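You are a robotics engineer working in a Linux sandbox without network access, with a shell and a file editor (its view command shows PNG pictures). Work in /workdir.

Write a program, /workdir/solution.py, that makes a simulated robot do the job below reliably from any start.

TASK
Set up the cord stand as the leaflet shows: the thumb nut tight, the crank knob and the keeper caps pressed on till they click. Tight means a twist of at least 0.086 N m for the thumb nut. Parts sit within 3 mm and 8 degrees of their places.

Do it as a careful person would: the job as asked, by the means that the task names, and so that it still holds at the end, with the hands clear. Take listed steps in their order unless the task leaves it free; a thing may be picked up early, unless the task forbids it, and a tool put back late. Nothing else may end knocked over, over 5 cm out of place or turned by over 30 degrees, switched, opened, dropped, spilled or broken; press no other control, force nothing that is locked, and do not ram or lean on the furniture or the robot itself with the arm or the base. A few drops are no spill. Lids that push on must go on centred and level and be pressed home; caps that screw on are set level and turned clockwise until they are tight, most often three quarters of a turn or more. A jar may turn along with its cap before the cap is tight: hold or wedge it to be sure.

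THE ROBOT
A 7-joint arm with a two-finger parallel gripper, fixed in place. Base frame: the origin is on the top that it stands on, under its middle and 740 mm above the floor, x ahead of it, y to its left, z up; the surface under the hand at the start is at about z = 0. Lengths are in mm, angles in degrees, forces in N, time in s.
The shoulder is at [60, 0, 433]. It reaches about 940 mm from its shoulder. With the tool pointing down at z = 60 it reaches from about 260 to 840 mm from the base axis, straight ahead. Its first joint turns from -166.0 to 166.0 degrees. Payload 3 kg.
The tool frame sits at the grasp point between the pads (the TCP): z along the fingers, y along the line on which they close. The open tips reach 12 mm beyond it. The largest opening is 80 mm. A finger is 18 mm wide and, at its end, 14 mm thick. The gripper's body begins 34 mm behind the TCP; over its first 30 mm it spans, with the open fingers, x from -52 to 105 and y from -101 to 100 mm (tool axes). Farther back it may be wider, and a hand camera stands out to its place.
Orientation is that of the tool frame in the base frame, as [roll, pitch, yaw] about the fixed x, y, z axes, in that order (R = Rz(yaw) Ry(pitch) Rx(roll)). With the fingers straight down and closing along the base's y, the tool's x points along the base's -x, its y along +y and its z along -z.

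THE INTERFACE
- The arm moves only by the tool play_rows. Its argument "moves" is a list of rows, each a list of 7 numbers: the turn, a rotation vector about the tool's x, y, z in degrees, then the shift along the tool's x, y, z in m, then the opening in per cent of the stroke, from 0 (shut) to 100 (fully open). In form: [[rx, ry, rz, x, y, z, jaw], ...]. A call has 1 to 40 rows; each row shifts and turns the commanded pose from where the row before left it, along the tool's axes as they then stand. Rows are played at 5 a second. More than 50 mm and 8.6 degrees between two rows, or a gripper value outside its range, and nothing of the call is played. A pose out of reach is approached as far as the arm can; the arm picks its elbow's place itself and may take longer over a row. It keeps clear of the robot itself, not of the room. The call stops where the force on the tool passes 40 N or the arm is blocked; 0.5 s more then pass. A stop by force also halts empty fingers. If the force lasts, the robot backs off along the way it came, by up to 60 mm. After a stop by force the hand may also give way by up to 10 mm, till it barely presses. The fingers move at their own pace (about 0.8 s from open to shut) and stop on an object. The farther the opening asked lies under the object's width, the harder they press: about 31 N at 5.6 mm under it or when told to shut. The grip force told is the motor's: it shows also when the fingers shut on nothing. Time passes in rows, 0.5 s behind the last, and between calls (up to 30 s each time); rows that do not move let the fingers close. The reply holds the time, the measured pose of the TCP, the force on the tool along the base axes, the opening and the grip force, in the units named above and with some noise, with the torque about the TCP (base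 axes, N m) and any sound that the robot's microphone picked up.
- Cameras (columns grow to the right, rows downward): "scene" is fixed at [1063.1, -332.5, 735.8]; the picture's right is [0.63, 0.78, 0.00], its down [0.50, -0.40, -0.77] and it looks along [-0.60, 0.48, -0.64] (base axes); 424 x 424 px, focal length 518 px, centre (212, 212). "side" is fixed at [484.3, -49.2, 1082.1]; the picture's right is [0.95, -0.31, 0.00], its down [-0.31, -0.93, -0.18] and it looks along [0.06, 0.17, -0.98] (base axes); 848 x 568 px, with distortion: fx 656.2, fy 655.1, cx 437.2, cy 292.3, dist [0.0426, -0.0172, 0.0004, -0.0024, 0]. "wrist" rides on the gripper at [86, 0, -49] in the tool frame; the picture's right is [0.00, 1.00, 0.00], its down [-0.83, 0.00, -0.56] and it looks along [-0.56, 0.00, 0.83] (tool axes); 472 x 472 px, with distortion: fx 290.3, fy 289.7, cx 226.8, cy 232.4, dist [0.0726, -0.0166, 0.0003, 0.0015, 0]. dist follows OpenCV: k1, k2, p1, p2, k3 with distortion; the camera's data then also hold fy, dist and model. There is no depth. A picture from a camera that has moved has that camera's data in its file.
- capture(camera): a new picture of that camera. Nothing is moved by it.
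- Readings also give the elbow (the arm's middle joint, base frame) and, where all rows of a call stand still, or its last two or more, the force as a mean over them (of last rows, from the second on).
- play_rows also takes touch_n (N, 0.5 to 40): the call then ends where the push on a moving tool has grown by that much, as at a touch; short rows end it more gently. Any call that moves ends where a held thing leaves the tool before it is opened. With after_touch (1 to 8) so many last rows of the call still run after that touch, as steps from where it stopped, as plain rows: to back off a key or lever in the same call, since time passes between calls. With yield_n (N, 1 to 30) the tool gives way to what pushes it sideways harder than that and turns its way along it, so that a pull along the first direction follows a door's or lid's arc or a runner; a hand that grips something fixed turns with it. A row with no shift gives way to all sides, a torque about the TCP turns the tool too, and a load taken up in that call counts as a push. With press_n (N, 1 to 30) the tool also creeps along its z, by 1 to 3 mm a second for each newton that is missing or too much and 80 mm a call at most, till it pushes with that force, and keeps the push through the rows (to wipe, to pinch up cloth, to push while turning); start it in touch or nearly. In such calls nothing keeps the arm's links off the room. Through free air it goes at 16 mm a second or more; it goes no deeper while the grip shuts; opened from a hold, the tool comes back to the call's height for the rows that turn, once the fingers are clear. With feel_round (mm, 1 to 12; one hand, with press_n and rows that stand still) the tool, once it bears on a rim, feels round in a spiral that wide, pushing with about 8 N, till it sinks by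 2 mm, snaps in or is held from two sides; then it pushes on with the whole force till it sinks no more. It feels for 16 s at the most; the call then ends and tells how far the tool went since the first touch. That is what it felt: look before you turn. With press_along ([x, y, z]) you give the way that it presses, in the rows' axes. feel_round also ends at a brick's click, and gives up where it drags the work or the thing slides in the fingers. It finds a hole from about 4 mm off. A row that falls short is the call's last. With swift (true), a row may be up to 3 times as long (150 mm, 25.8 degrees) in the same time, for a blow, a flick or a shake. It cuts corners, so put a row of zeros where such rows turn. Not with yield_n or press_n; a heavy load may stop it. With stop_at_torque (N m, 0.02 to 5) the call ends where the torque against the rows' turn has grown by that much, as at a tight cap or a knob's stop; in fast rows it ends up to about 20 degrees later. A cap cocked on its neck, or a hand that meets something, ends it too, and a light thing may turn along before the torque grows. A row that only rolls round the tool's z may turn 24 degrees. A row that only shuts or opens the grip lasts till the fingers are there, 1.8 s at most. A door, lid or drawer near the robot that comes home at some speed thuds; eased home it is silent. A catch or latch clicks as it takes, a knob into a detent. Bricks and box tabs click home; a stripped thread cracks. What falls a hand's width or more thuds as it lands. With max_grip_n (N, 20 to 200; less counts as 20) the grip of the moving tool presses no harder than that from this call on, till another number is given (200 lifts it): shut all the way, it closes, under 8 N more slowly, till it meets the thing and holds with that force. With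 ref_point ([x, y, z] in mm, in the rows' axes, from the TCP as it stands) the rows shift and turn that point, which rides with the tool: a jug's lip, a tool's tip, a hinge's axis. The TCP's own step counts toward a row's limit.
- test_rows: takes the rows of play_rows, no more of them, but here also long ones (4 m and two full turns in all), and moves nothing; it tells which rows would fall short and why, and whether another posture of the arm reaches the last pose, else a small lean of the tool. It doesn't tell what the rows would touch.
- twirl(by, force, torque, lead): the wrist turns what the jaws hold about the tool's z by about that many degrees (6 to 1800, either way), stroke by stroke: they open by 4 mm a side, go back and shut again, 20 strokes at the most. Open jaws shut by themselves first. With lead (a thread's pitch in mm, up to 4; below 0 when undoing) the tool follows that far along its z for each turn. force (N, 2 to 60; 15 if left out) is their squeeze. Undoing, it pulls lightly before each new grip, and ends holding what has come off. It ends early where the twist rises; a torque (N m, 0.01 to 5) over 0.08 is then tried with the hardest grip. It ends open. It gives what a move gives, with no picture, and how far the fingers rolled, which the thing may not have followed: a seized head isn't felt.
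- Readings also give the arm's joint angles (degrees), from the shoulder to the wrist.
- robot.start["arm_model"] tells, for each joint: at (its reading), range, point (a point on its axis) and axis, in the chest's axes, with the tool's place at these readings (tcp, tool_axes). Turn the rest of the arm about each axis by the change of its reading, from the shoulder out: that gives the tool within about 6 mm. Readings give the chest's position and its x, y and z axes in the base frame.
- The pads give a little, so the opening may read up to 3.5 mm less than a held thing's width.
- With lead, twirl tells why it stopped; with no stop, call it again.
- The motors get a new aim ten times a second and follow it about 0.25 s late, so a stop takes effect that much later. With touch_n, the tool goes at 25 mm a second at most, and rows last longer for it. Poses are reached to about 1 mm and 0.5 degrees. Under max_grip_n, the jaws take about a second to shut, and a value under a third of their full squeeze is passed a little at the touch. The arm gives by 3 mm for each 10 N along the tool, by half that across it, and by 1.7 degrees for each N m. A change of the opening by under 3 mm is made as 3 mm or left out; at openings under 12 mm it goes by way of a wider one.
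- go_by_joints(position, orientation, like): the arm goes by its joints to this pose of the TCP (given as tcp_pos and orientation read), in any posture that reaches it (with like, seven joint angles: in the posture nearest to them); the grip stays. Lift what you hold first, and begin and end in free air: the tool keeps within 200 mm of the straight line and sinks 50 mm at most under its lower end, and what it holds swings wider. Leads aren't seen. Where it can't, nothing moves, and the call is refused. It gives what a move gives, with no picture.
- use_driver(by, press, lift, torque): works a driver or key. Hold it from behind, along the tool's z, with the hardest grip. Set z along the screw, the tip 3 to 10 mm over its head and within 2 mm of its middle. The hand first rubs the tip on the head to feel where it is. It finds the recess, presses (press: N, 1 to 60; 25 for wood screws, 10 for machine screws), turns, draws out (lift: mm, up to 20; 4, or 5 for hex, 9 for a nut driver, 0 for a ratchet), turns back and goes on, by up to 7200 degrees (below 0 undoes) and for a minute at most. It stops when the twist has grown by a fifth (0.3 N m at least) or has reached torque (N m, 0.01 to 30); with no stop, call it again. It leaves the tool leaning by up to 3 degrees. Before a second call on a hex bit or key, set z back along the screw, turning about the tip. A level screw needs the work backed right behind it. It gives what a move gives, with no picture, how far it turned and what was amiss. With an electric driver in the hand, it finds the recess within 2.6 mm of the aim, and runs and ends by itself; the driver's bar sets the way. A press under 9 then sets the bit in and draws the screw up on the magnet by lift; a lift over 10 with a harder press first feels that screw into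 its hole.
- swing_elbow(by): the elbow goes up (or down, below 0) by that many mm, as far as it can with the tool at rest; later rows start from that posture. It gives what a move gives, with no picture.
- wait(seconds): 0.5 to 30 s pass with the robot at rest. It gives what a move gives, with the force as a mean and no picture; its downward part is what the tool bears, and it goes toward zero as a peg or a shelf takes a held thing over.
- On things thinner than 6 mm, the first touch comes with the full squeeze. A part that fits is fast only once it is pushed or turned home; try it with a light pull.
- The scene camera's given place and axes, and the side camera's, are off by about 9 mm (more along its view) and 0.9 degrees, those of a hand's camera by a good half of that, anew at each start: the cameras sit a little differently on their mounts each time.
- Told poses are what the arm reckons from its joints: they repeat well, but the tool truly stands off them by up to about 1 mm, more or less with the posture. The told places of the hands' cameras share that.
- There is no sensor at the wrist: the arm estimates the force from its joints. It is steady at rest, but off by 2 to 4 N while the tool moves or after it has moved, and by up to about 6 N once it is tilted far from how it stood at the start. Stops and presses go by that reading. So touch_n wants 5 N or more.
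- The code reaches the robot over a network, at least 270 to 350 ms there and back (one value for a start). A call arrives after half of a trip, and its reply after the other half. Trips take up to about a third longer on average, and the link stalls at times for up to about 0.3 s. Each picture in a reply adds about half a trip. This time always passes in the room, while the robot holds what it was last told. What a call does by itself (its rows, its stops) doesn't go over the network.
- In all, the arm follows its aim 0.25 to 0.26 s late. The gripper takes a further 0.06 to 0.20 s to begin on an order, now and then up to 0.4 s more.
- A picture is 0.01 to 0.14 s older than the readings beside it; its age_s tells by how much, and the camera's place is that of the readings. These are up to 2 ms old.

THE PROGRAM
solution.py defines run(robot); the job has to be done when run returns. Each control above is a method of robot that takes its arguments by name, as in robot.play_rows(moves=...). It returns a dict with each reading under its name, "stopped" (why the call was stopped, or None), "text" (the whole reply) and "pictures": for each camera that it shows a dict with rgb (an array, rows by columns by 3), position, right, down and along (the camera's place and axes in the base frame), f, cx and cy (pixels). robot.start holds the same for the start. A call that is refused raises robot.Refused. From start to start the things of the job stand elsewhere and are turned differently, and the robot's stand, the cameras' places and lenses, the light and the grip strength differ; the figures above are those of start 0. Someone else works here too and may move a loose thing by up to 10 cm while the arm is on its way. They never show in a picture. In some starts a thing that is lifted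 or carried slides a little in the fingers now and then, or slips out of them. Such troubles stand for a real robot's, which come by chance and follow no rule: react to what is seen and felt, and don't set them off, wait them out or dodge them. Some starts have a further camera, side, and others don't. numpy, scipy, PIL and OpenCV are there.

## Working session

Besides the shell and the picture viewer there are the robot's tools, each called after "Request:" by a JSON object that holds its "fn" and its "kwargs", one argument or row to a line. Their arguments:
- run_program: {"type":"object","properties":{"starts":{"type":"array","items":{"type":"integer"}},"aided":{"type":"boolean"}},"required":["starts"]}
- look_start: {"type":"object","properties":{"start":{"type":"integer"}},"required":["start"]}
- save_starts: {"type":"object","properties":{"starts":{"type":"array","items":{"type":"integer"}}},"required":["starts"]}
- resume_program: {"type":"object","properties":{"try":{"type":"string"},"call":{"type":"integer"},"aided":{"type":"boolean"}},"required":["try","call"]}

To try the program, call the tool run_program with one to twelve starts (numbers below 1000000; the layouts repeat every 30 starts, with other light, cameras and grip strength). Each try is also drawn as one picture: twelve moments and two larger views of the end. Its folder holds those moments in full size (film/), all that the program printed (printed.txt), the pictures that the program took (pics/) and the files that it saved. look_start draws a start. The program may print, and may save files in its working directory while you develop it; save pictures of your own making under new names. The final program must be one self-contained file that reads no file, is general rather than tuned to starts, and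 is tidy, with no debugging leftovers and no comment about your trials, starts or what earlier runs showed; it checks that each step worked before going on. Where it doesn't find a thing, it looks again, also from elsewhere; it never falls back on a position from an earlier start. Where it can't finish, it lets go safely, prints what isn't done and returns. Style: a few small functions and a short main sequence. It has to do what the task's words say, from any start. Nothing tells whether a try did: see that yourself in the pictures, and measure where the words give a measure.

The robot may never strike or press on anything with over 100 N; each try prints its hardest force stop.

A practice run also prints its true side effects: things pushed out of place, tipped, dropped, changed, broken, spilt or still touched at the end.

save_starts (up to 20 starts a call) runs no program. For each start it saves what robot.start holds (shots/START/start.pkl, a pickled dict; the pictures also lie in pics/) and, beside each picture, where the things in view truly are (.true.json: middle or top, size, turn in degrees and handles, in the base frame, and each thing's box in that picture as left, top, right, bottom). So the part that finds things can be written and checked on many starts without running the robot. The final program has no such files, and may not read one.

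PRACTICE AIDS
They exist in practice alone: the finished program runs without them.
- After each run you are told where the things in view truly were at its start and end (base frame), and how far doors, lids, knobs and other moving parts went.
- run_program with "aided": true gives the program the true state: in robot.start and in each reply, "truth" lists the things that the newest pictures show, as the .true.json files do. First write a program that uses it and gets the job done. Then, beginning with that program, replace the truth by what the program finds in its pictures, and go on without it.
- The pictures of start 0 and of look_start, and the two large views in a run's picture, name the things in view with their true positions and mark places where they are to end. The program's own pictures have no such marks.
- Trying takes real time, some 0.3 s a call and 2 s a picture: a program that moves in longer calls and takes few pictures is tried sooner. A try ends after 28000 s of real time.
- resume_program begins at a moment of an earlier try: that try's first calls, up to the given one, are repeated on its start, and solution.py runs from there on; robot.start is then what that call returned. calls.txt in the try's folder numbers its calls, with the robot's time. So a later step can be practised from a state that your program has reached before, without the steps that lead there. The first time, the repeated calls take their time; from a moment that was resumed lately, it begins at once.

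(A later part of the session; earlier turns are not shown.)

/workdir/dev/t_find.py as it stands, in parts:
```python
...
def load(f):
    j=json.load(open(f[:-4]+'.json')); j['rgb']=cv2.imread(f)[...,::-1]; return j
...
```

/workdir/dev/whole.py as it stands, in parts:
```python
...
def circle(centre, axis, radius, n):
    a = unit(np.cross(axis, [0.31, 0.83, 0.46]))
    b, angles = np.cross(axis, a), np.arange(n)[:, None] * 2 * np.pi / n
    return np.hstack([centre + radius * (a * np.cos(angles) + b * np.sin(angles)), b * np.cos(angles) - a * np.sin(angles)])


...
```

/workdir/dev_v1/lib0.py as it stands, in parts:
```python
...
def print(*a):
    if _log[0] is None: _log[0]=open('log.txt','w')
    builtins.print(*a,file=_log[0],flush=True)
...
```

Request:
{"fn": "run_program", "kwargs": {
  "starts": [266,268,270,271,272,273,274,275,276,278,279,282],
  "aided": true
}}

```text
start 266: the program ran to its end; ended at 2177 s after 1132 calls; force stops 1, the hardest at 40 N; side effects: none; picture: runs/069_start266/film.png
truly, at the start (base frame, mm): cord spool middle [761.0, 291.0, 37.0], turned -67.0 degrees; guide eye middle [654.0, 343.0, 33.0], turned -45.0 degrees; tension disc middle [341.0, 37.0, 19.0], turned -135.0 degrees; cord spool middle [703.0, 166.0, 32.0], turned -42.0 degrees; guide eye middle [605.0, 293.0, 33.0], turned -45.0 degrees; tension disc middle [302.0, -2.0, 19.0], turned -135.0 degrees; tension spring middle [260.0, 47.0, 17.0], turned -53.0 degrees; measuring wheel middle [380.0, -45.0, 21.0], turned -135.0 degrees; pinch roller middle [207.0, 64.0, 7.0], turned 21.0 degrees; thumb nut middle [403.0, 338.0, 7.0], turned -88.0 degrees; crank knob middle [211.0, -71.0, 8.0], turned 12.0 degrees; keeper cap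 middle [520.0, 490.0, 8.0], turned -148.0 degrees; keeper cap middle [692.0, 341.0, 17.0], turned 54.0 degrees; keeper cap middle [486.0, 389.0, 8.0], turned 124.0 degrees
truly, at the end (base frame, mm): cord spool middle [524.0, 245.0, 51.0], turned -67.0 degrees; guide eye middle [530.0, 156.0, 47.0], turned 45.0 degrees; tension disc middle [479.0, 147.0, 52.0], turned -120.0 degrees; cord spool middle [577.0, 191.0, 51.0], turned 77.0 degrees; guide eye middle [488.0, 198.0, 47.0], turned 45.0 degrees; tension disc middle [480.0, 147.0, 58.0], turned -132.0 degrees; tension spring middle [480.0, 147.0, 69.0], turned -93.0 degrees; measuring wheel middle [439.0, 78.0, 61.0], turned -136.0 degrees; pinch roller middle [400.0, 116.0, 56.0], turned 79.0 degrees; thumb nut middle [480.0, 147.0, 83.0], turned -138.0 degrees; crank knob middle [419.0, 58.0, 74.0], turned -51.0 degrees; keeper cap middle [439.0, 78.0, 81.0], turned 62.0 degrees; keeper cap middle [577.0, 191.0, 88.0], turned 98.0 degrees; keeper cap middle [524.0, 245.0, 88.0], turned 125.0 degrees; cord stand base middle [481.0, 149.0, 51.0], turned -135.0 degrees; cord stand parts board middle [481.0, 149.0, 10.0], turned -135.0 degrees
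tension disc: the part has slipped
tension disc: the fingers did not find the part
tension disc: the part is no longer there
tension disc: the fingers did not find the part
tension disc: the fingers did not find the part
measuring wheel: the part has slipped
crank knob: the part has slipped
The cord stand is set up.
CHECK ok

start 268: the program ran to its end; ended at 1878 s after 970 calls; force stops 0; side effects: none; picture: runs/069_start268/film.png
truly, at the start (base frame, mm): cord spool middle [806.0, 307.0, 37.0], turned 30.0 degrees; guide eye middle [689.0, 379.0, 33.0], turned -45.0 degrees; tension disc middle [376.0, 72.0, 19.0], turned -135.0 degrees; cord spool middle [765.0, 239.0, 33.0], turned 153.0 degrees; guide eye middle [640.0, 329.0, 33.0], turned -45.0 degrees; tension disc middle [337.0, 33.0, 19.0], turned -135.0 degrees; tension spring middle [266.0, 57.0, 17.0], turned -105.0 degrees; measuring wheel middle [420.0, -1.0, 21.0], turned 50.0 degrees; pinch roller middle [189.0, 101.0, 7.0], turned 23.0 degrees; thumb nut middle [238.0, 262.0, 7.0], turned 45.0 degrees; crank knob middle [211.0, -16.0, 8.0], turned -116.0 degrees; keeper cap middle [645.0, 524.0, 8.0], turned 107.0 degrees; keeper cap middle [579.0, 484.0, 8.0], turned 61.0 degrees; keeper cap middle [390.0, 324.0, 8.0], turned -14.0 degrees; cord stand base middle [516.0, 184.0, 51.0], turned -135.0 degrees; cord stand parts board middle [516.0, 184.0, 10.0], turned -135.0 degrees
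truly, at the end (base frame, mm): cord spool middle [558.0, 280.0, 51.0], turned 73.0 degrees; guide eye middle [566.0, 191.0, 47.0], turned 45.0 degrees; tension disc middle [515.0, 183.0, 52.0], turned -105.0 degrees; cord spool middle [612.0, 226.0, 51.0], turned 146.0 degrees; guide eye middle [523.0, 234.0, 47.0], turned 45.0 degrees; tension disc middle [515.0, 183.0, 58.0], turned -105.0 degrees; tension spring middle [514.0, 182.0, 69.0], turned -160.0 degrees; measuring wheel middle [474.0, 113.0, 61.0], turned -138.0 degrees; pinch roller middle [436.0, 152.0, 56.0], turned 12.0 degrees; thumb nut middle [515.0, 183.0, 83.0], turned 65.0 degrees; crank knob middle [453.0, 94.0, 74.0], turned 74.0 degrees; keeper cap middle [474.0, 113.0, 81.0], turned -44.0 degrees; keeper cap middle [612.0, 226.0, 88.0], turned 31.0 degrees; keeper cap middle [559.0, 280.0, 88.0], turned -43.0 degrees; cord stand base middle [516.0, 184.0, 51.0], turned -135.0 degrees; cord stand parts board middle [516.0, 184.0, 10.0], turned -135.0 degrees
keeper cap: the part has slipped
The cord stand is set up.
CHECK ok

start 270: the program ran to its end; ended at 2643 s after 1327 calls; force stops 0; side effects: none; picture: runs/069_start270/film.png
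truly, at the start (base frame, mm): cord spool middle [211.0, 374.0, 33.0], turned -57.0 degrees; guide eye middle [245.0, 220.0, 33.0], turned 90.0 degrees; tension disc middle [683.0, 215.0, 19.0], turned 0.0 degrees; cord spool middle [411.0, 372.0, 33.0], turned 13.0 degrees; guide eye middle [315.0, 220.0, 33.0], turned 90.0 degrees; tension disc middle [738.0, 215.0, 19.0], turned 0.0 degrees; tension spring middle [813.0, 108.0, 5.0], turned -159.0 degrees; measuring wheel middle [700.0, 338.0, 21.0], turned 167.0 degrees; pinch roller middle [776.0, 62.0, 7.0], turned -99.0 degrees; thumb nut middle [493.0, 63.0, 7.0], turned 144.0 degrees; crank knob middle [792.0, 182.0, 17.0], turned 135.0 degrees; keeper cap middle [203.0, 121.0, 17.0], turned 10.0 degrees; keeper cap middle [290.0, 57.0, 8.0], turned -156.0 degrees; keeper cap middle [574.0, 51.0, 8.0], turned 3.0 degrees; cord stand leaflet middle [483.0, 513.0, 133.0], turned 2.0 degrees; cord stand base middle [505.0, 235.0, 51.0], turned 0.0 degrees
truly, at the end (base frame, mm): cord spool middle [407.0, 273.0, 51.0], turned -31.0 degrees; guide eye middle [466.0, 205.0, 47.0], turned -180.0 degrees; tension disc middle [508.0, 235.0, 58.0], turned 0.0 degrees; cord spool middle [408.0, 197.0, 51.0], turned 69.0 degrees; guide eye middle [466.0, 265.0, 47.0], turned 180.0 degrees; tension disc middle [507.0, 235.0, 52.0], turned 0.0 degrees; tension spring middle [507.0, 234.0, 69.0], turned 113.0 degrees; measuring wheel middle [585.0, 255.0, 61.0], turned 3.0 degrees; pinch roller middle [586.0, 201.0, 56.0], turned -171.0 degrees; thumb nut middle [508.0, 235.0, 83.0], turned 127.0 degrees; crank knob middle [613.0, 256.0, 74.0], turned -41.0 degrees; keeper cap middle [408.0, 197.0, 88.0], turned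 -15.0 degrees; keeper cap middle [586.0, 255.0, 81.0], turned -140.0 degrees; keeper cap middle [408.0, 273.0, 88.0], turned -162.0 degrees; cord stand base middle [506.0, 235.0, 51.0], turned 0.0 degrees; cord stand parts board middle [505.0, 235.0, 10.0], turned 0.0 degrees
guide eye: the part has slipped
guide eye: the part has slipped
guide eye: the part does not stay upright
tension disc: the part has slipped
spring: the fingers did not find the part
pinch roller: the fingers did not find the part
The cord stand is set up.
CHECK ok

start 271: the program ran to its end; ended at 2004 s after 1026 calls; force stops 0; side effects: none; picture: runs/069_start271/film.png
truly, at the start (base frame, mm): cord spool middle [402.0, -171.0, 37.0], turned 98.0 degrees; guide eye middle [270.0, -195.0, 33.0], turned 0.0 degrees; tension disc middle [265.0, -633.0, 19.0], turned -90.0 degrees; cord spool middle [380.0, -248.0, 37.0], turned 14.0 degrees; guide eye middle [270.0, -265.0, 33.0], turned 0.0 degrees; tension disc middle [265.0, -688.0, 19.0], turned -90.0 degrees; tension spring middle [147.0, -807.0, 8.0], turned 52.0 degrees; measuring wheel middle [350.0, -663.0, 21.0], turned -90.0 degrees; pinch roller middle [218.0, -692.0, 16.0], turned -75.0 degrees; thumb nut middle [104.0, -432.0, 7.0], turned 114.0 degrees; crank knob middle [177.0, -714.0, 17.0], turned 13.0 degrees; keeper cap middle [61.0, -215.0, 8.0], turned -52.0 degrees; keeper cap middle [281.0, -157.0, 17.0], turned -109.0 degrees; keeper cap middle [53.0, -466.0, 8.0], turned 77.0 degrees; cord stand base middle [285.0, -455.0, 51.0], turned -90.0 degrees; cord stand parts board middle [285.0, -455.0, 10.0], turned -90.0 degrees
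truly, at the end (base frame, mm): cord spool middle [247.0, -358.0, 51.0], turned 112.0 degrees; guide eye middle [255.0, -416.0, 47.0], turned 90.0 degrees; tension disc middle [285.0, -458.0, 58.0], turned -75.0 degrees; cord spool middle [323.0, -358.0, 51.0], turned 14.0 degrees; guide eye middle [315.0, -416.0, 47.0], turned -90.0 degrees; tension disc middle [285.0, -457.0, 52.0], turned -45.0 degrees; tension spring middle [285.0, -458.0, 69.0], turned 140.0 degrees; measuring wheel middle [305.0, -536.0, 61.0], turned -89.0 degrees; pinch roller middle [251.0, -536.0, 56.0], turned -90.0 degrees; thumb nut middle [285.0, -458.0, 83.0], turned 99.0 degrees; crank knob middle [306.0, -564.0, 74.0], turned 144.0 degrees; keeper cap middle [305.0, -536.0, 81.0], turned -86.0 degrees; keeper cap middle [247.0, -358.0, 88.0], turned -123.0 degrees; keeper cap middle [323.0, -358.0, 88.0], turned 107.0 degrees; cord stand base middle [285.0, -456.0, 51.0], turned -90.0 degrees; cord stand parts board middle [285.0, -455.0, 10.0], turned -90.0 degrees
guide eye: the part has slipped
thumb nut: the part has slipped
measuring wheel: the part has slipped
crank knob: the part has slipped
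keeper cap: the part is no longer there
The cord stand is set up.
CHECK ok

start 272: the program ran to its end; ended at 2057 s after 1062 calls; force stops 0; side effects: none; picture: runs/069_start272/film.png
truly, at the start (base frame, mm): cord spool middle [779.0, 307.0, 37.0], turned 26.0 degrees; guide eye middle [689.0, 378.0, 33.0], turned -45.0 degrees; tension disc middle [376.0, 72.0, 19.0], turned -135.0 degrees; cord spool middle [674.0, 152.0, 33.0], turned -162.0 degrees; guide eye middle [640.0, 329.0, 33.0], turned -45.0 degrees; tension disc middle [337.0, 33.0, 19.0], turned -135.0 degrees; tension spring middle [247.0, 97.0, 8.0], turned -101.0 degrees; measuring wheel middle [441.0, -26.0, 21.0], turned -86.0 degrees; pinch roller middle [234.0, -35.0, 7.0], turned -42.0 degrees; thumb nut middle [348.0, 205.0, 7.0], turned -55.0 degrees; crank knob middle [279.0, 71.0, 17.0], turned -12.0 degrees; keeper cap middle [609.0, 511.0, 8.0], turned 15.0 degrees; keeper cap middle [604.0, 434.0, 17.0], turned -69.0 degrees; keeper cap middle [392.0, 222.0, 17.0], turned 47.0 degrees; cord stand base middle [516.0, 184.0, 51.0], turned -135.0 degrees; cord stand leaflet middle [728.0, 1.0, 133.0], turned -133.0 degrees
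truly, at the end (base frame, mm): cord spool middle [613.0, 227.0, 51.0], turned 26.0 degrees; guide eye middle [524.0, 233.0, 47.0], turned -135.0 degrees; tension disc middle [514.0, 183.0, 52.0], turned -122.0 degrees; cord spool middle [559.0, 280.0, 51.0], turned -159.0 degrees; guide eye middle [566.0, 191.0, 47.0], turned 45.0 degrees; tension disc middle [515.0, 182.0, 58.0], turned -121.0 degrees; tension spring middle [515.0, 183.0, 69.0], turned 30.0 degrees; measuring wheel middle [474.0, 114.0, 61.0], turned -136.0 degrees; pinch roller middle [436.0, 152.0, 56.0], turned -63.0 degrees; thumb nut middle [515.0, 183.0, 83.0], turned -90.0 degrees; crank knob middle [454.0, 94.0, 74.0], turned -65.0 degrees; keeper cap middle [474.0, 113.0, 81.0], turned -30.0 degrees; keeper cap middle [559.0, 280.0, 88.0], turned -69.0 degrees; keeper cap middle [613.0, 226.0, 88.0], turned 33.0 degrees; cord stand base middle [516.0, 184.0, 51.0], turned -135.0 degrees; cord stand parts board middle [516.0, 184.0, 10.0], turned -135.0 degrees
guide eye: the part has slipped
thumb nut: the part has slipped
The cord stand is set up.
CHECK ok

start 273: the program ran to its end; ended at 1918 s after 958 calls; force stops 0; side effects: none; picture: runs/069_start273/film.png
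truly, at the start (base frame, mm): cord spool middle [744.0, -366.0, 37.0], turned -104.0 degrees; guide eye middle [755.0, -270.0, 33.0], turned -90.0 degrees; tension disc middle [317.0, -265.0, 19.0], turned 180.0 degrees; cord spool middle [479.0, -415.0, 35.0], turned -11.0 degrees; guide eye middle [685.0, -270.0, 33.0], turned -90.0 degrees; tension disc middle [262.0, -265.0, 19.0], turned 180.0 degrees; tension spring middle [234.0, -152.0, 8.0], turned 25.0 degrees; measuring wheel middle [287.0, -350.0, 21.0], turned 180.0 degrees; pinch roller middle [239.0, -112.0, 7.0], turned -26.0 degrees; thumb nut middle [499.0, -105.0, 7.0], turned -54.0 degrees; crank knob middle [253.0, -202.0, 17.0], turned -114.0 degrees; keeper cap middle [768.0, -128.0, 8.0], turned -72.0 degrees; keeper cap middle [723.0, -83.0, 8.0], turned -3.0 degrees; keeper cap middle [628.0, -171.0, 17.0], turned -163.0 degrees; cord stand leaflet middle [466.0, -563.0, 133.0], turned 179.0 degrees; blue cloth middle [75.0, -532.0, 22.0], its own corners [[53.0, -558.0, 9.0], [-66.0, -537.0, 10.0], [21.0, -584.0, 25.0], [155.0, -454.0, 1.0]], 21% lying open
truly, at the end (base frame, mm): cord spool middle [593.0, -323.0, 51.0], turned -119.0 degrees; guide eye middle [535.0, -316.0, 47.0], turned -180.0 degrees; tension disc middle [493.0, -285.0, 52.0], turned -165.0 degrees; cord spool middle [593.0, -247.0, 51.0], turned -115.0 degrees; guide eye middle [535.0, -255.0, 47.0], turned 0.0 degrees; tension disc middle [493.0, -285.0, 58.0], turned 180.0 degrees; tension spring middle [492.0, -286.0, 69.0], turned -33.0 degrees; measuring wheel middle [416.0, -305.0, 61.0], turned -178.0 degrees; pinch roller middle [415.0, -251.0, 56.0], turned -62.0 degrees; thumb nut middle [493.0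, -285.0, 83.0], turned -105.0 degrees; crank knob middle [388.0, -306.0, 74.0], turned -135.0 degrees; keeper cap middle [593.0, -247.0, 88.0], turned -73.0 degrees; keeper cap middle [415.0, -305.0, 81.0], turned -64.0 degrees; keeper cap middle [593.0, -323.0, 88.0], turned 123.0 degrees; cord stand base middle [495.0, -285.0, 51.0], turned 180.0 degrees; cord stand parts board middle [495.0, -285.0, 10.0], turned 180.0 degrees
pinch roller: the part has slipped
measuring wheel: the part has slipped
keeper cap: the part has slipped
The cord stand is set up.
CHECK ok

start 274: the program ran to its end; ended at 1824 s after 944 calls; force stops 0; side effects: none; picture: runs/069_start274/film.png
truly, at the start (base frame, mm): cord spool middle [722.0, 298.0, 37.0], turned -7.0 degrees; guide eye middle [689.0, 379.0, 33.0], turned -45.0 degrees; tension disc middle [376.0, 72.0, 19.0], turned -135.0 degrees; cord spool middle [580.0, 85.0, 37.0], turned 133.0 degrees; guide eye middle [640.0, 329.0, 33.0], turned -45.0 degrees; tension disc middle [337.0, 33.0, 19.0], turned -135.0 degrees; tension spring middle [291.0, 105.0, 17.0], turned 165.0 degrees; measuring wheel middle [435.0, -42.0, 21.0], turned 120.0 degrees; pinch roller middle [230.0, -41.0, 7.0], turned -6.0 degrees; thumb nut middle [395.0, 324.0, 7.0], turned 39.0 degrees; crank knob middle [242.0, 34.0, 17.0], turned -171.0 degrees; keeper cap middle [552.0, 547.0, 8.0], turned 96.0 degrees; keeper cap middle [508.0, 517.0, 8.0], turned 87.0 degrees; keeper cap middle [291.0, 161.0, 8.0], turned -54.0 degrees
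truly, at the end (base frame, mm): cord spool middle [613.0, 227.0, 51.0], turned 7.0 degrees; guide eye middle [566.0, 191.0, 47.0], turned 45.0 degrees; tension disc middle [515.0, 183.0, 52.0], turned -120.0 degrees; cord spool middle [559.0, 280.0, 51.0], turned -154.0 degrees; guide eye middle [524.0, 234.0, 47.0], turned 45.0 degrees; tension disc middle [515.0, 182.0, 58.0], turned -78.0 degrees; tension spring middle [515.0, 182.0, 69.0], turned -160.0 degrees; measuring wheel middle [474.0, 113.0, 61.0], turned -135.0 degrees; pinch roller middle [436.0, 151.0, 56.0], turned -26.0 degrees; thumb nut middle [515.0, 183.0, 83.0], turned -12.0 degrees; crank knob middle [455.0, 93.0, 74.0], turned -45.0 degrees; keeper cap middle [474.0, 113.0, 81.0], turned 51.0 degrees; keeper cap middle [559.0, 280.0, 88.0], turned 153.0 degrees; keeper cap middle [613.0, 226.0, 88.0], turned -24.0 degrees; cord stand base middle [516.0, 184.0, 51.0], turned -135.0 degrees; cord stand parts board middle [516.0, 184.0, 10.0], turned -135.0 degrees
tension disc: the fingers did not find the part
cord spool: the part has slipped
The cord stand is set up.
CHECK ok

start 275: the program ran to its end; ended at 2025 s after 1180 calls; force stops 3, the hardest at 40 N; side effects: none; picture: runs/069_start275/film.png
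truly, at the start (base frame, mm): cord spool middle [703.0, -326.0, 37.0], turned 143.0 degrees; guide eye middle [705.0, -270.0, 33.0], turned -90.0 degrees; tension disc middle [267.0, -265.0, 19.0], turned 180.0 degrees; cord spool middle [470.0, -402.0, 37.0], turned -172.0 degrees; guide eye middle [635.0, -270.0, 33.0], turned -90.0 degrees; tension disc middle [212.0, -265.0, 19.0], turned 180.0 degrees; tension spring middle [65.0, -193.0, 8.0], turned 121.0 degrees; measuring wheel middle [222.0, -364.0, 21.0], turned -49.0 degrees; pinch roller middle [166.0, -144.0, 12.0], turned 178.0 degrees; thumb nut middle [371.0, -120.0, 7.0], turned 12.0 degrees; crank knob middle [161.0, -271.0, 17.0], turned -50.0 degrees; keeper cap middle [700.0, -127.0, 8.0], turned -104.0 degrees; keeper cap middle [764.0, -187.0, 8.0], turned -172.0 degrees; keeper cap middle [467.0, -105.0, 8.0], turned -177.0 degrees; cord stand leaflet middle [391.0, -558.0, 133.0], turned -180.0 degrees; blue cloth middle [25.0, -532.0, 22.0], its own corners [[3.0, -558.0, 9.0], [-116.0, -537.0, 10.0], [-29.0, -584.0, 25.0], [105.0, -454.0, 1.0]], 21% lying open
truly, at the end (base frame, mm): cord spool middle [703.0, -326.0, 37.0], turned 143.0 degrees; guide eye middle [485.0, -315.0, 47.0], turned -180.0 degrees; tension disc middle [442.0, -285.0, 52.0], turned -180.0 degrees; cord spool middle [470.0, -402.0, 37.0], turned -172.0 degrees; guide eye middle [485.0, -255.0, 47.0], turned 0.0 degrees; tension disc middle [443.0, -285.0, 58.0], turned -165.0 degrees; tension spring middle [442.0, -285.0, 69.0], turned 100.0 degrees; measuring wheel middle [291.0, -341.0, 20.0], turned 78.0 degrees; pinch roller middle [365.0, -251.0, 56.0], turned -94.0 degrees; thumb nut middle [443.0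, -285.0, 83.0], turned 8.0 degrees; crank knob middle [159.0, -273.0, 17.0], turned -51.0 degrees; keeper cap middle [700.0, -127.0, 8.0], turned -104.0 degrees; keeper cap middle [764.0, -187.0, 8.0], turned -172.0 degrees; keeper cap middle [467.0, -105.0, 8.0], turned -177.0 degrees; cord stand base middle [445.0, -285.0, 51.0], turned 180.0 degrees; cord stand parts board middle [445.0, -285.0, 10.0], turned 180.0 degrees
pinch roller: the part has slipped
measuring wheel: the fingers did not find the part
measuring wheel: the fingers did not find the part
measuring wheel: the fingers did not get down to the part
measuring wheel: the fingers did not find the part
measuring wheel: the fingers did not find the part
measuring wheel: the fingers did not find the part
measuring wheel: the fingers did not find the part
measuring wheel: the fingers did not find the part
measuring wheel: the fingers did not find the part
measuring wheel: the fingers did not find the part
Stopped: the measuring wheel could not be mounted. Not mounted: measuring wheel, crank knob, cord spool, cord spool, keeper cap, keeper cap, keeper cap
CHECK ['wheel d91.9 t173 y78', 'knob d189.6 t90 y0', 'spool d108.5 t0 y0', 'spool d171.9 t0 y0', 'cap d244.3 t0 y0', 'cap d179.8 t0 y0', 'cap d236.1 t0 y0']

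start 276: the program ran to its end; ended at 2075 s after 1106 calls; force stops 3, the hardest at 40 N; side effects: none; picture: runs/069_start276/film.png
truly, at the start (base frame, mm): cord spool middle [827.0, 287.0, 37.0], turned 95.0 degrees; guide eye middle [725.0, 343.0, 33.0], turned -45.0 degrees; tension disc middle [412.0, 37.0, 19.0], turned -135.0 degrees; cord spool middle [711.0, 248.0, 37.0], turned 18.0 degrees; guide eye middle [675.0, 294.0, 33.0], turned -45.0 degrees; tension disc middle [373.0, -2.0, 19.0], turned -135.0 degrees; tension spring middle [265.0, 29.0, 17.0], turned -109.0 degrees; measuring wheel middle [444.0, -56.0, 21.0], turned -36.0 degrees; pinch roller middle [300.0, -49.0, 7.0], turned -163.0 degrees; thumb nut middle [443.0, 185.0, 16.0], turned -136.0 degrees; crank knob middle [313.0, 25.0, 17.0], turned 51.0 degrees; keeper cap middle [736.0, 447.0, 8.0], turned 10.0 degrees; keeper cap middle [734.0, 384.0, 17.0], turned -72.0 degrees; keeper cap middle [490.0, 278.0, 8.0], turned -147.0 degrees; cord stand base middle [551.0, 149.0, 51.0], turned -135.0 degrees; cord stand parts board middle [551.0, 149.0, 10.0], turned -135.0 degrees
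truly, at the end (base frame, mm): cord spool middle [595.0, 245.0, 51.0], turned -152.0 degrees; guide eye middle [602.0, 156.0, 47.0], turned 45.0 degrees; tension disc middle [550.0, 148.0, 52.0], turned -105.0 degrees; cord spool middle [648.0, 191.0, 51.0], turned 18.0 degrees; guide eye middle [559.0, 198.0, 47.0], turned -135.0 degrees; tension disc middle [550.0, 147.0, 58.0], turned -81.0 degrees; tension spring middle [550.0, 147.0, 69.0], turned 157.0 degrees; measuring wheel middle [510.0, 78.0, 61.0], turned -136.0 degrees; pinch roller middle [471.0, 116.0, 56.0], turned -138.0 degrees; thumb nut middle [551.0, 147.0, 83.0], turned -124.0 degrees; crank knob middle [490.0, 58.0, 74.0], turned 120.0 degrees; keeper cap middle [510.0, 78.0, 81.0], turned 63.0 degrees; keeper cap middle [648.0, 191.0, 88.0], turned -74.0 degrees; keeper cap middle [594.0, 245.0, 88.0], turned -42.0 degrees; cord stand base middle [552.0, 149.0, 51.0], turned -135.0 degrees; cord stand parts board middle [552.0, 149.0, 10.0], turned -135.0 degrees
guide eye: the part has slipped
tension disc: the part has slipped
tension disc: the hand has no room or does not reach there
spring: the fingers did not find the part
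spring: the fingers did not find the part
The cord stand is set up.
CHECK ok

start 278: the program ran to its end; ended at 1943 s after 994 calls; force stops 0; side effects: none; picture: runs/069_start278/film.png
truly, at the start (base frame, mm): cord spool middle [228.0, -791.0, 37.0], turned -144.0 degrees; guide eye middle [308.0, -689.0, 33.0], turned -135.0 degrees; tension disc middle [1.0, -376.0, 19.0], turned 135.0 degrees; cord spool middle [-5.0, -565.0, 37.0], turned -128.0 degrees; guide eye middle [258.0, -640.0, 33.0], turned -135.0 degrees; tension disc middle [-37.0, -337.0, 19.0], turned 135.0 degrees; tension spring middle [21.0, -305.0, 17.0], turned -114.0 degrees; measuring wheel middle [-114.0, -455.0, 21.0], turned 39.0 degrees; pinch roller middle [42.0, -218.0, 7.0], turned 48.0 degrees; thumb nut middle [214.0, -327.0, 7.0], turned 31.0 degrees; crank knob middle [96.0, -249.0, 8.0], turned -139.0 degrees; keeper cap middle [448.0, -535.0, 8.0], turned 68.0 degrees; keeper cap middle [426.0, -586.0, 8.0], turned 33.0 degrees; keeper cap middle [274.0, -420.0, 8.0], turned 39.0 degrees; cord stand base middle [113.0, -516.0, 51.0], turned 135.0 degrees; cord stand parts board middle [113.0, -516.0, 10.0], turned 135.0 degrees
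truly, at the end (base frame, mm): cord spool middle [210.0, -559.0, 51.0], turned -129.0 degrees; guide eye middle [120.0, -567.0, 47.0], turned 135.0 degrees; tension disc middle [111.0, -516.0, 52.0], turned 135.0 degrees; cord spool middle [155.0, -613.0, 51.0], turned -116.0 degrees; guide eye middle [163.0, -524.0, 47.0], turned -45.0 degrees; tension disc middle [111.0, -516.0, 58.0], turned 135.0 degrees; tension spring middle [112.0, -515.0, 69.0], turned -71.0 degrees; measuring wheel middle [43.0, -474.0, 61.0], turned 133.0 degrees; pinch roller middle [81.0, -437.0, 56.0], turned 87.0 degrees; thumb nut middle [112.0, -515.0, 83.0], turned 54.0 degrees; crank knob middle [24.0, -454.0, 74.0], turned 172.0 degrees; keeper cap middle [156.0, -613.0, 88.0], turned 8.0 degrees; keeper cap middle [209.0, -559.0, 88.0], turned 63.0 degrees; keeper cap middle [42.0, -474.0, 81.0], turned -6.0 degrees; cord stand base middle [113.0, -517.0, 51.0], turned 135.0 degrees; cord stand parts board middle [113.0, -517.0, 10.0], turned 135.0 degrees
tension disc: the part has slipped
thumb nut: the part has slipped
thumb nut: the fingers did not find the part
crank knob: the part has slipped
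cord spool: the fingers did not get down to the part
The cord stand is set up.
CHECK ok

start 279: the program ran to its end; ended at 3079 s after 1899 calls; force stops 0; side effects: none; picture: runs/069_start279/film.png
truly, at the start (base frame, mm): cord spool middle [607.0, 150.0, 37.0], turned -152.0 degrees; guide eye middle [548.0, 166.0, 33.0], turned -45.0 degrees; tension disc middle [235.0, -140.0, 19.0], turned -135.0 degrees; cord spool middle [542.0, -26.0, 37.0], turned 144.0 degrees; guide eye middle [498.0, 117.0, 33.0], turned -45.0 degrees; tension disc middle [196.0, -179.0, 19.0], turned -135.0 degrees; tension spring middle [53.0, -307.0, 8.0], turned -163.0 degrees; measuring wheel middle [274.0, -221.0, 21.0], turned -135.0 degrees; pinch roller middle [52.0, -193.0, 7.0], turned -176.0 degrees; thumb nut middle [313.0, 158.0, 7.0], turned 99.0 degrees; crank knob middle [133.0, -256.0, 8.0], turned -138.0 degrees; keeper cap middle [403.0, 293.0, 8.0], turned -157.0 degrees; keeper cap middle [472.0, 286.0, 8.0], turned -69.0 degrees; keeper cap middle [424.0, 184.0, 17.0], turned 33.0 degrees; cord stand leaflet middle [518.0, -275.0, 133.0], turned -137.0 degrees; cord stand base middle [375.0, -28.0, 51.0], turned -135.0 degrees
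truly, at the end (base frame, mm): cord spool middle [607.0, 150.0, 37.0], turned -152.0 degrees; guide eye middle [425.0, -21.0, 47.0], turned -135.0 degrees; tension disc middle [373.0, -29.0, 58.0], turned 24.0 degrees; cord spool middle [542.0, -26.0, 37.0], turned 144.0 degrees; guide eye middle [382.0, 22.0, 47.0], turned -135.0 degrees; tension disc middle [374.0, -29.0, 52.0], turned -165.0 degrees; tension spring middle [374.0, -29.0, 69.0], turned -83.0 degrees; measuring wheel middle [274.0, -221.0, 21.0], turned -135.0 degrees; thumb nut middle [373.0, -29.0, 83.0], turned 36.0 degrees; crank knob middle [133.0, -256.0, 8.0], turned -138.0 degrees; keeper cap middle [403.0, 293.0, 8.0], turned -157.0 degrees; keeper cap middle [472.0, 286.0, 8.0], turned -69.0 degrees; keeper cap middle [424.0, 184.0, 17.0], turned 33.0 degrees; cord stand base middle [375.0, -28.0, 51.0], turned -135.0 degrees; cord stand parts board middle [375.0, -28.0, 10.0], turned -135.0 degrees; cord stand leaflet middle [518.0, -275.0, 133.0], turned -137.0 degrees
tension disc: the part has slipped
pinch roller: the part is no longer there
pinch roller: no pinch roller was found
pinch roller: no pinch roller was found
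pinch roller: no pinch roller was found
pinch roller: no pinch roller was found
pinch roller: no pinch roller was found
pinch roller: no pinch roller was found
pinch roller: no pinch roller was found
pinch roller: no pinch roller was found
pinch roller: no pinch roller was found
Stopped: the pinch roller could not be mounted. Not mounted: pinch roller, measuring wheel, crank knob, cord spool, cord spool, keeper cap, keeper cap, keeper cap
CHECK ['roller d318.0 t0 y0', 'wheel d141.4 t0 y0', 'knob d235.8 t90 y0', 'spool d82.8 t0 y0', 'spool d156.8 t0 y0', 'cap d189.8 t0 y0', 'cap d136.0 t0 y0', 'cap d303.9 t0 y0']

start 282: the program ran to its end; ended at 1417 s after 890 calls; force stops 1, the hardest at 40 N; side effects: none; picture: runs/069_start282/film.png
truly, at the start (base frame, mm): cord spool middle [771.0, 355.0, 37.0], turned -60.0 degrees; guide eye middle [689.0, 379.0, 33.0], turned -45.0 degrees; tension disc middle [376.0, 72.0, 19.0], turned -135.0 degrees; cord spool middle [772.0, 234.0, 32.0], turned 47.0 degrees; guide eye middle [640.0, 329.0, 33.0], turned -45.0 degrees; tension disc middle [337.0, 33.0, 19.0], turned -135.0 degrees; tension spring middle [286.0, 25.0, 17.0], turned 40.0 degrees; measuring wheel middle [429.0, -20.0, 21.0], turned -14.0 degrees; pinch roller middle [232.0, -79.0, 7.0], turned 41.0 degrees; thumb nut middle [399.0, 209.0, 16.0], turned -137.0 degrees; crank knob middle [228.0, 139.0, 8.0], turned -4.0 degrees; keeper cap middle [586.0, 444.0, 8.0], turned -158.0 degrees; keeper cap middle [707.0, 423.0, 17.0], turned -176.0 degrees; keeper cap middle [465.0, 332.0, 10.0], turned 51.0 degrees; cord stand leaflet middle [681.0, -49.0, 133.0], turned -134.0 degrees; cord stand base middle [516.0, 184.0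, 51.0], turned -135.0 degrees
truly, at the end (base frame, mm): cord spool middle [771.0, 355.0, 37.0], turned -60.0 degrees; guide eye middle [566.0, 191.0, 47.0], turned 44.0 degrees; tension disc middle [376.0, 72.0, 19.0], turned -135.0 degrees; cord spool middle [772.0, 234.0, 32.0], turned 47.0 degrees; guide eye middle [534.0, 212.0, 27.0], turned -164.0 degrees; tension disc middle [337.0, 33.0, 19.0], turned -135.0 degrees; tension spring middle [286.0, 25.0, 17.0], turned 40.0 degrees; measuring wheel middle [429.0, -20.0, 21.0], turned -14.0 degrees; pinch roller middle [232.0, -79.0, 7.0], turned 41.0 degrees; thumb nut middle [399.0, 209.0, 16.0], turned -137.0 degrees; crank knob middle [306.0, 306.0, 8.0], turned -109.0 degrees; keeper cap middle [586.0, 444.0, 8.0], turned -158.0 degrees; keeper cap middle [707.0, 423.0, 17.0], turned -176.0 degrees; keeper cap middle [465.0, 332.0, 10.0], turned 51.0 degrees; cord stand base middle [516.0, 184.0, 51.0], turned -135.0 degrees; cord stand parts board middle [516.0, 184.0, 10.0], turned -135.0 degrees
guide eye: the fingers did not find the part
guide eye: the fingers did not get down to the part
guide eye: the fingers did not get down to the part
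guide eye: the fingers did not get down to the part
guide eye: the part is no longer there
guide eye: the fingers did not get down to the part
guide eye: the fingers did not get down to the part
guide eye: the fingers did not get down to the part
guide eye: the fingers did not get down to the part
guide eye: the part is no longer there
Stopped: the guide eye could not be mounted. Not mounted: guide eye, tension disc, tension disc, spring, thumb nut, pinch roller, measuring wheel, crank knob, cord spool, cord spool, keeper cap, keeper cap, keeper cap
CHECK ['eye d31.3 t90 y29', 'disc d180.3 t0 y0', 'disc d181.5 t0 y0', 'spring d282.5 t0 y0', 'nut d136.2 t0 y0', 'roller d311.3 t0 y0', 'wheel d146.1 t0 y59', 'knob d267.1 t90 y0', 'spool d161.1 t11 y0', 'spool d219.3 t11 y0', 'cap d197.2 t90 y0', 'cap d132.3 t90 y0', 'cap d230.1 t90 y0']
```

```bash
cd /workdir/dev; grep -nE "NEW|roller" ../runs/069_start279/log.txt | sed -E 's/ J \[[^]]*\]//; s/ +/ /g' | cut -c1-170 | head -20; grep -E "^calib" ../runs/069_start279/log.txt; ls ../runs/069_start279/film
```

```text
57: cover 0.04 pinch roller@[ 11.9 -64. 30. ] t0 az0 truth d=[333.6 -47.9 -23. ] tilt 0 yaw -41
62: cover 0.15 pinch roller@[ 14.6 -58.7 30. ] t0 az0 truth d=[330.9 -53.2 -23. ] tilt 0 yaw -41
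68: cover 0.08 pinch roller@[ 14.6 -58.7 30. ] t0 az0 truth d=[330.9 -53.2 -23. ] tilt 0 yaw -41
75: cover 0.04 pinch roller@[ 14.6 -58.7 30. ] t0 az0 truth d=[330.9 -53.2 -23. ] tilt 0 yaw -41
85: cover 0.89 pinch roller@[ 344.2 -112.5 7. ] t0 az0 truth d=[1.3 0.6 0. ] tilt 0 yaw -41
87:loose ['-9.0 tension disc@[178. -20. 19.] t0 az0', '2.1 cord spool@[-119.2 115.7 36.5] t0 az0', '-9.0 tension disc@[233. -20. 19.] t0 az0', '1.1 measuring wheel@[205.9
242: NEW disc [-360.4 -229.8 3. ] 0 [call 214]
251: cover 0.83 pinch roller@[-359.2 -229.2 7. ] t0 az0 truth d=[704.7 117.3 0. ] tilt 0 yaw -41
291: cover 0.90 pinch roller@[ 344.2 -112.5 7. ] t0 az0 truth d=[1.3 0.6 0. ] tilt 0 yaw -41
335: cover 0.83 pinch roller@[-359.3 -229.2 7. ] t0 az0 truth d=[704.8 117.3 0. ] tilt 0 yaw -41
339: cover 0.89 pinch roller@[-359.3 -229.2 7. ] t0 az0 truth d=[704.8 117.3 0. ] tilt 0 yaw -41
344: cover 0.81 pinch roller@[-359.3 -229.2 7. ] t0 az0 truth d=[704.8 117.3 0. ] tilt 0 yaw -41
372: cover 0.04 pinch roller@[ 13.4 -58.4 30. ] t0 az0 truth d=[332.1 -53.5 -23. ] tilt 0 yaw -41
396: cover 0.89 pinch roller@[ 343.9 -113.4 7. ] t0 az0 truth d=[1.6 1.5 0. ] tilt 0 yaw -41
401: cover 0.87 pinch roller@[ 343.9 -113.4 7. ] t0 az0 truth d=[1.6 1.5 0. ] tilt 0 yaw -41
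429: cover 0.05 pinch roller@[ 13.7 -58.2 30. ] t0 az0 truth d=[331.8 -53.8 -23. ] tilt 0 yaw -41
484: cover 0.06 pinch roller@[ 13.1 -58.1 30. ] t0 az0 truth d=[332.4 -53.9 -23. ] tilt 0 yaw -41
488: cover 0.17 pinch roller@[ 13.1 -58.1 30. ] t0 az0 truth d=[332.4 -53.9 -23. ] tilt 0 yaw -41
491:> mount pinch roller 49 [call 414]
492:> inspect pinch roller@[-359.9 -228.6 7. ] t0 az0 [call 414]
calib [375.22, -27.41, 0.0, 225.08, -0.27, -0.8, 8.89, -0.17, 0.0, -0.03]
00_0s.png
01_75s.png
02_130s.png
03_266s.png
04_517s.png
05_839s.png
06_1036s.png
07_1416s.png
08_1942s.png
09_2518s.png
10_2791s.png
11_3079s.png
```

View /workdir/runs/069_start279/film.png

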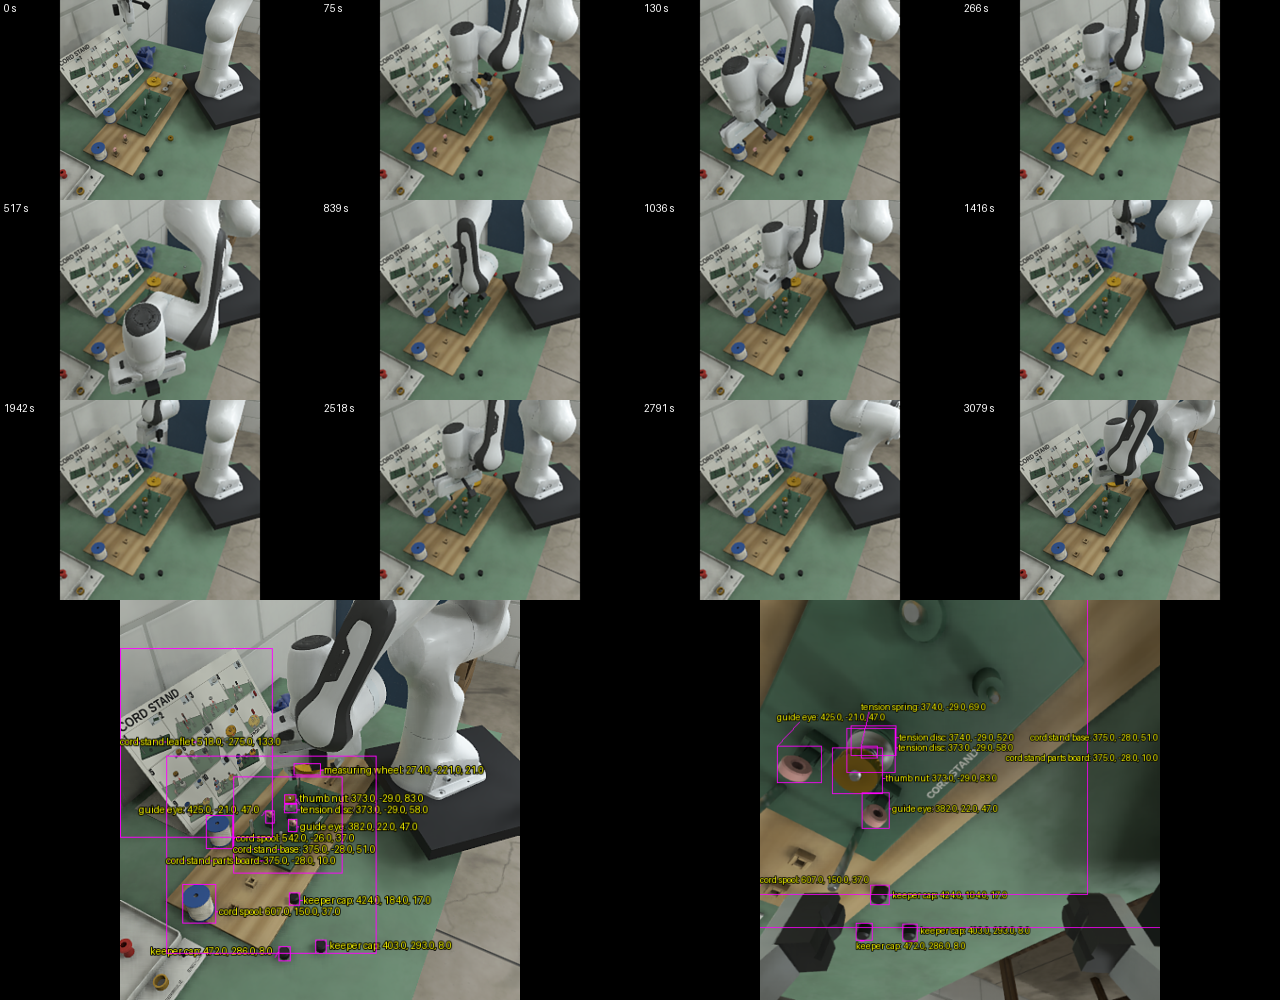

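```bash
cd /workdir/dev; sed -n 491,580p ../runs/069_start279/log.txt | grep -vE "^ +#|cover" | sed -E 's/ J \[[^]]*\]//; s/ +/ /g' | cut -c1-200 | head -30;  sed -n 491,700p ../runs/069_start279/log.txt | grep -E "cover.*roller" | sed -E 's/ +/ /g' | cut -c1-140 | uniq | head -20; ls ../runs/069_start279/pics | sed -n '1,3p;$p'
```

```text
> mount pinch roller 49 [call 414]
> inspect pinch roller@[-359.9 -228.6 7. ] t0 az0 [call 414]
 hyp 
> inspect pinch roller@[ 343.9 -113.4 7. ] t0 az0 [call 430]
 test: would fall short: row 4 (row 4: joint 4 at its end (1 is at the shoulder); short by 36.0 mm and 3.0 degrees; another posture of th
 travel refused P([374.4 -80. 117. ] y-132 l-10) d236 rel184
 hyp c-12.7 m3.5 t0 | c-2.1 m9.0 t1 | c2.6 m12.9 t90 pinch roller@[ 344.5 -111.8 6.4] t0 az0 truth d=[ 1. -0.1 0.6] tilt 0 yaw -41
> take G(c38 P([ 344.5 -111.8 16.2] y-120 l-25) w24/42 lay-25 h16 False) d192 rel197 [call 455]
 NEW roller [ 346.1 -201.7 7. ] 0 [call 456]
! take TROUBLE the part is no longer there
! mount TROUBLE the part is no longer there
> empty_hand pinch roller [call 456]
> mount pinch roller 49 [call 457]
> inspect pinch roller@[ 344.5 -111.8 7. ] t0 az0 [call 457]
 test: would fall short: row 4, 5, 6, 8 (row 4: joint 4, 7 at its end (1 is at the shoulder); short by 14.0 mm and 1.0 degrees; another p
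 travel refused P([374.9 -78.3 117. ] y-132 l-10) d238 rel184
 hyp 
> inspect pinch roller@[ 13.1 -58.1 30. ] t0 az0 [call 475]
 hyp 
> survey [call 491]
 cover 0.00 pinch roller@[-359.9 -228.6 7. ] t0 az0 truth d=[705.3 116.7 0. ] tilt 0 yaw -41
 cover 0.84 pinch roller@[ 343.9 -113.4 7. ] t0 az0 truth d=[1.6 1.5 0. ] tilt 0 yaw -41
 cover 0.96 pinch roller@[ 344.2 -111.3 7. ] t0 az0 truth d=[ 1.3 -0.6 0. ] tilt 0 yaw -41
 cover 0.89 pinch roller@[ 344.3 -111.2 7. ] t0 az0 truth d=[ 1.2 -0.7 0. ] tilt 0 yaw -41
 cover 0.00 pinch roller@[ 344.5 -111.8 7. ] t0 az0 truth d=[ 1.6 -89.9 0. ] tilt 0 yaw -45
 cover 0.01 pinch roller@[ 13.1 -58.1 30. ] t0 az0 truth d=[ 332.9 -143.7 -23. ] tilt 0 yaw -45
 cover 0.00 pinch roller@[ 8.4 -58.8 30. ] t0 az0 truth d=[ 337.7 -143. -23. ] tilt 0 yaw -45
 cover 0.02 pinch roller@[-58.6 -12.5 30. ] t0 az0 truth d=[ 404.7 -189.3 -23. ] tilt 0 yaw -45
 cover 0.00 pinch roller@[146.9 53.9 16. ] t0 az0 truth d=[ 199.2 -255.6 -9. ] tilt 0 yaw -45
 cover 0.55 pinch roller@[-291.1 -153.2 7. ] t0 az0 truth d=[637.1 -48.5 0. ] tilt 0 yaw -45
000_scene.json
000_scene.png
000_side.json
996_wrist.png
```

```bash
cd /workdir/runs/069_start279; ls pics | grep -E "^(4[3-9][0-9]|5[0-4][0-9])_wrist.png" | tr '\n' ' '; sed -n '450,458p' calls.txt | cut -c1-150; cat pics/000_scene.json | head -c 600
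```

```text
432_wrist.png 439_wrist.png 461_wrist.png 466_wrist.png 472_wrist.png 478_wrist.png 483_wrist.png 491_wrist.png 496_wrist.png 504_wrist.png 510_wrist.png 517_wrist.png 523_wrist.png 530_wrist.png 536_wrist.png 541_wrist.png 546_wrist.png 450 939.6 s capture
451 949.9 s play_rows
452 953.0 s go_by_joints
453 954.4 s play_rows
454 954.8 s test_rows
455 957.2 s play_rows
456 957.6 s capture
457 959.4 s play_rows
458 962.5 s play_rows
{"position": [515.5, 653.5, 752.9], "right": [-0.9485, 0.3168, 0.0], "down": [0.2195, 0.6573, -0.721], "along": [-0.2284, -0.6839, -0.6929], "f": 439.4, "cx": 212.0, "cy": 212.0, "age_s": 0.127}
```

```bash
cd /workdir/runs/069_start279; python3 - <<'E'
import json,glob,numpy as np,cv2
P=np.array([-12,-130,7.])
out=[]
for f in sorted(glob.glob('pics/*_wrist.json'),key=lambda f:int(f.split('/')[1].split('_')[0])):
    n=int(f.split('/')[1].split('_')[0])
    if n<450: continue
    c=json.load(open(f)); d=P-c['position']; z=d@c['along']
    u,v=c['cx']+c['f']*(d@c['right'])/z,c['cy']+c['f']*(d@c['down'])/z
    if z>0 and 10<u<460 and 10<v<460:
        im=cv2.imread(f[:-4]+'png'); cv2.circle(im,(int(u),int(v)),25,(0,0,255),1); cv2.putText(im,f'{n} d{z:.0f}',(5,20),0,0.7,(0,255,255),2); out.append(im)
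print(len(out)); out=(out+[out[0]*0]*6)[:6]
cv2.imwrite('/tmp/r279.png',np.vstack([np.hstack(out[:3]),np.hstack(out[3:])]))
E
```

```text
98
```

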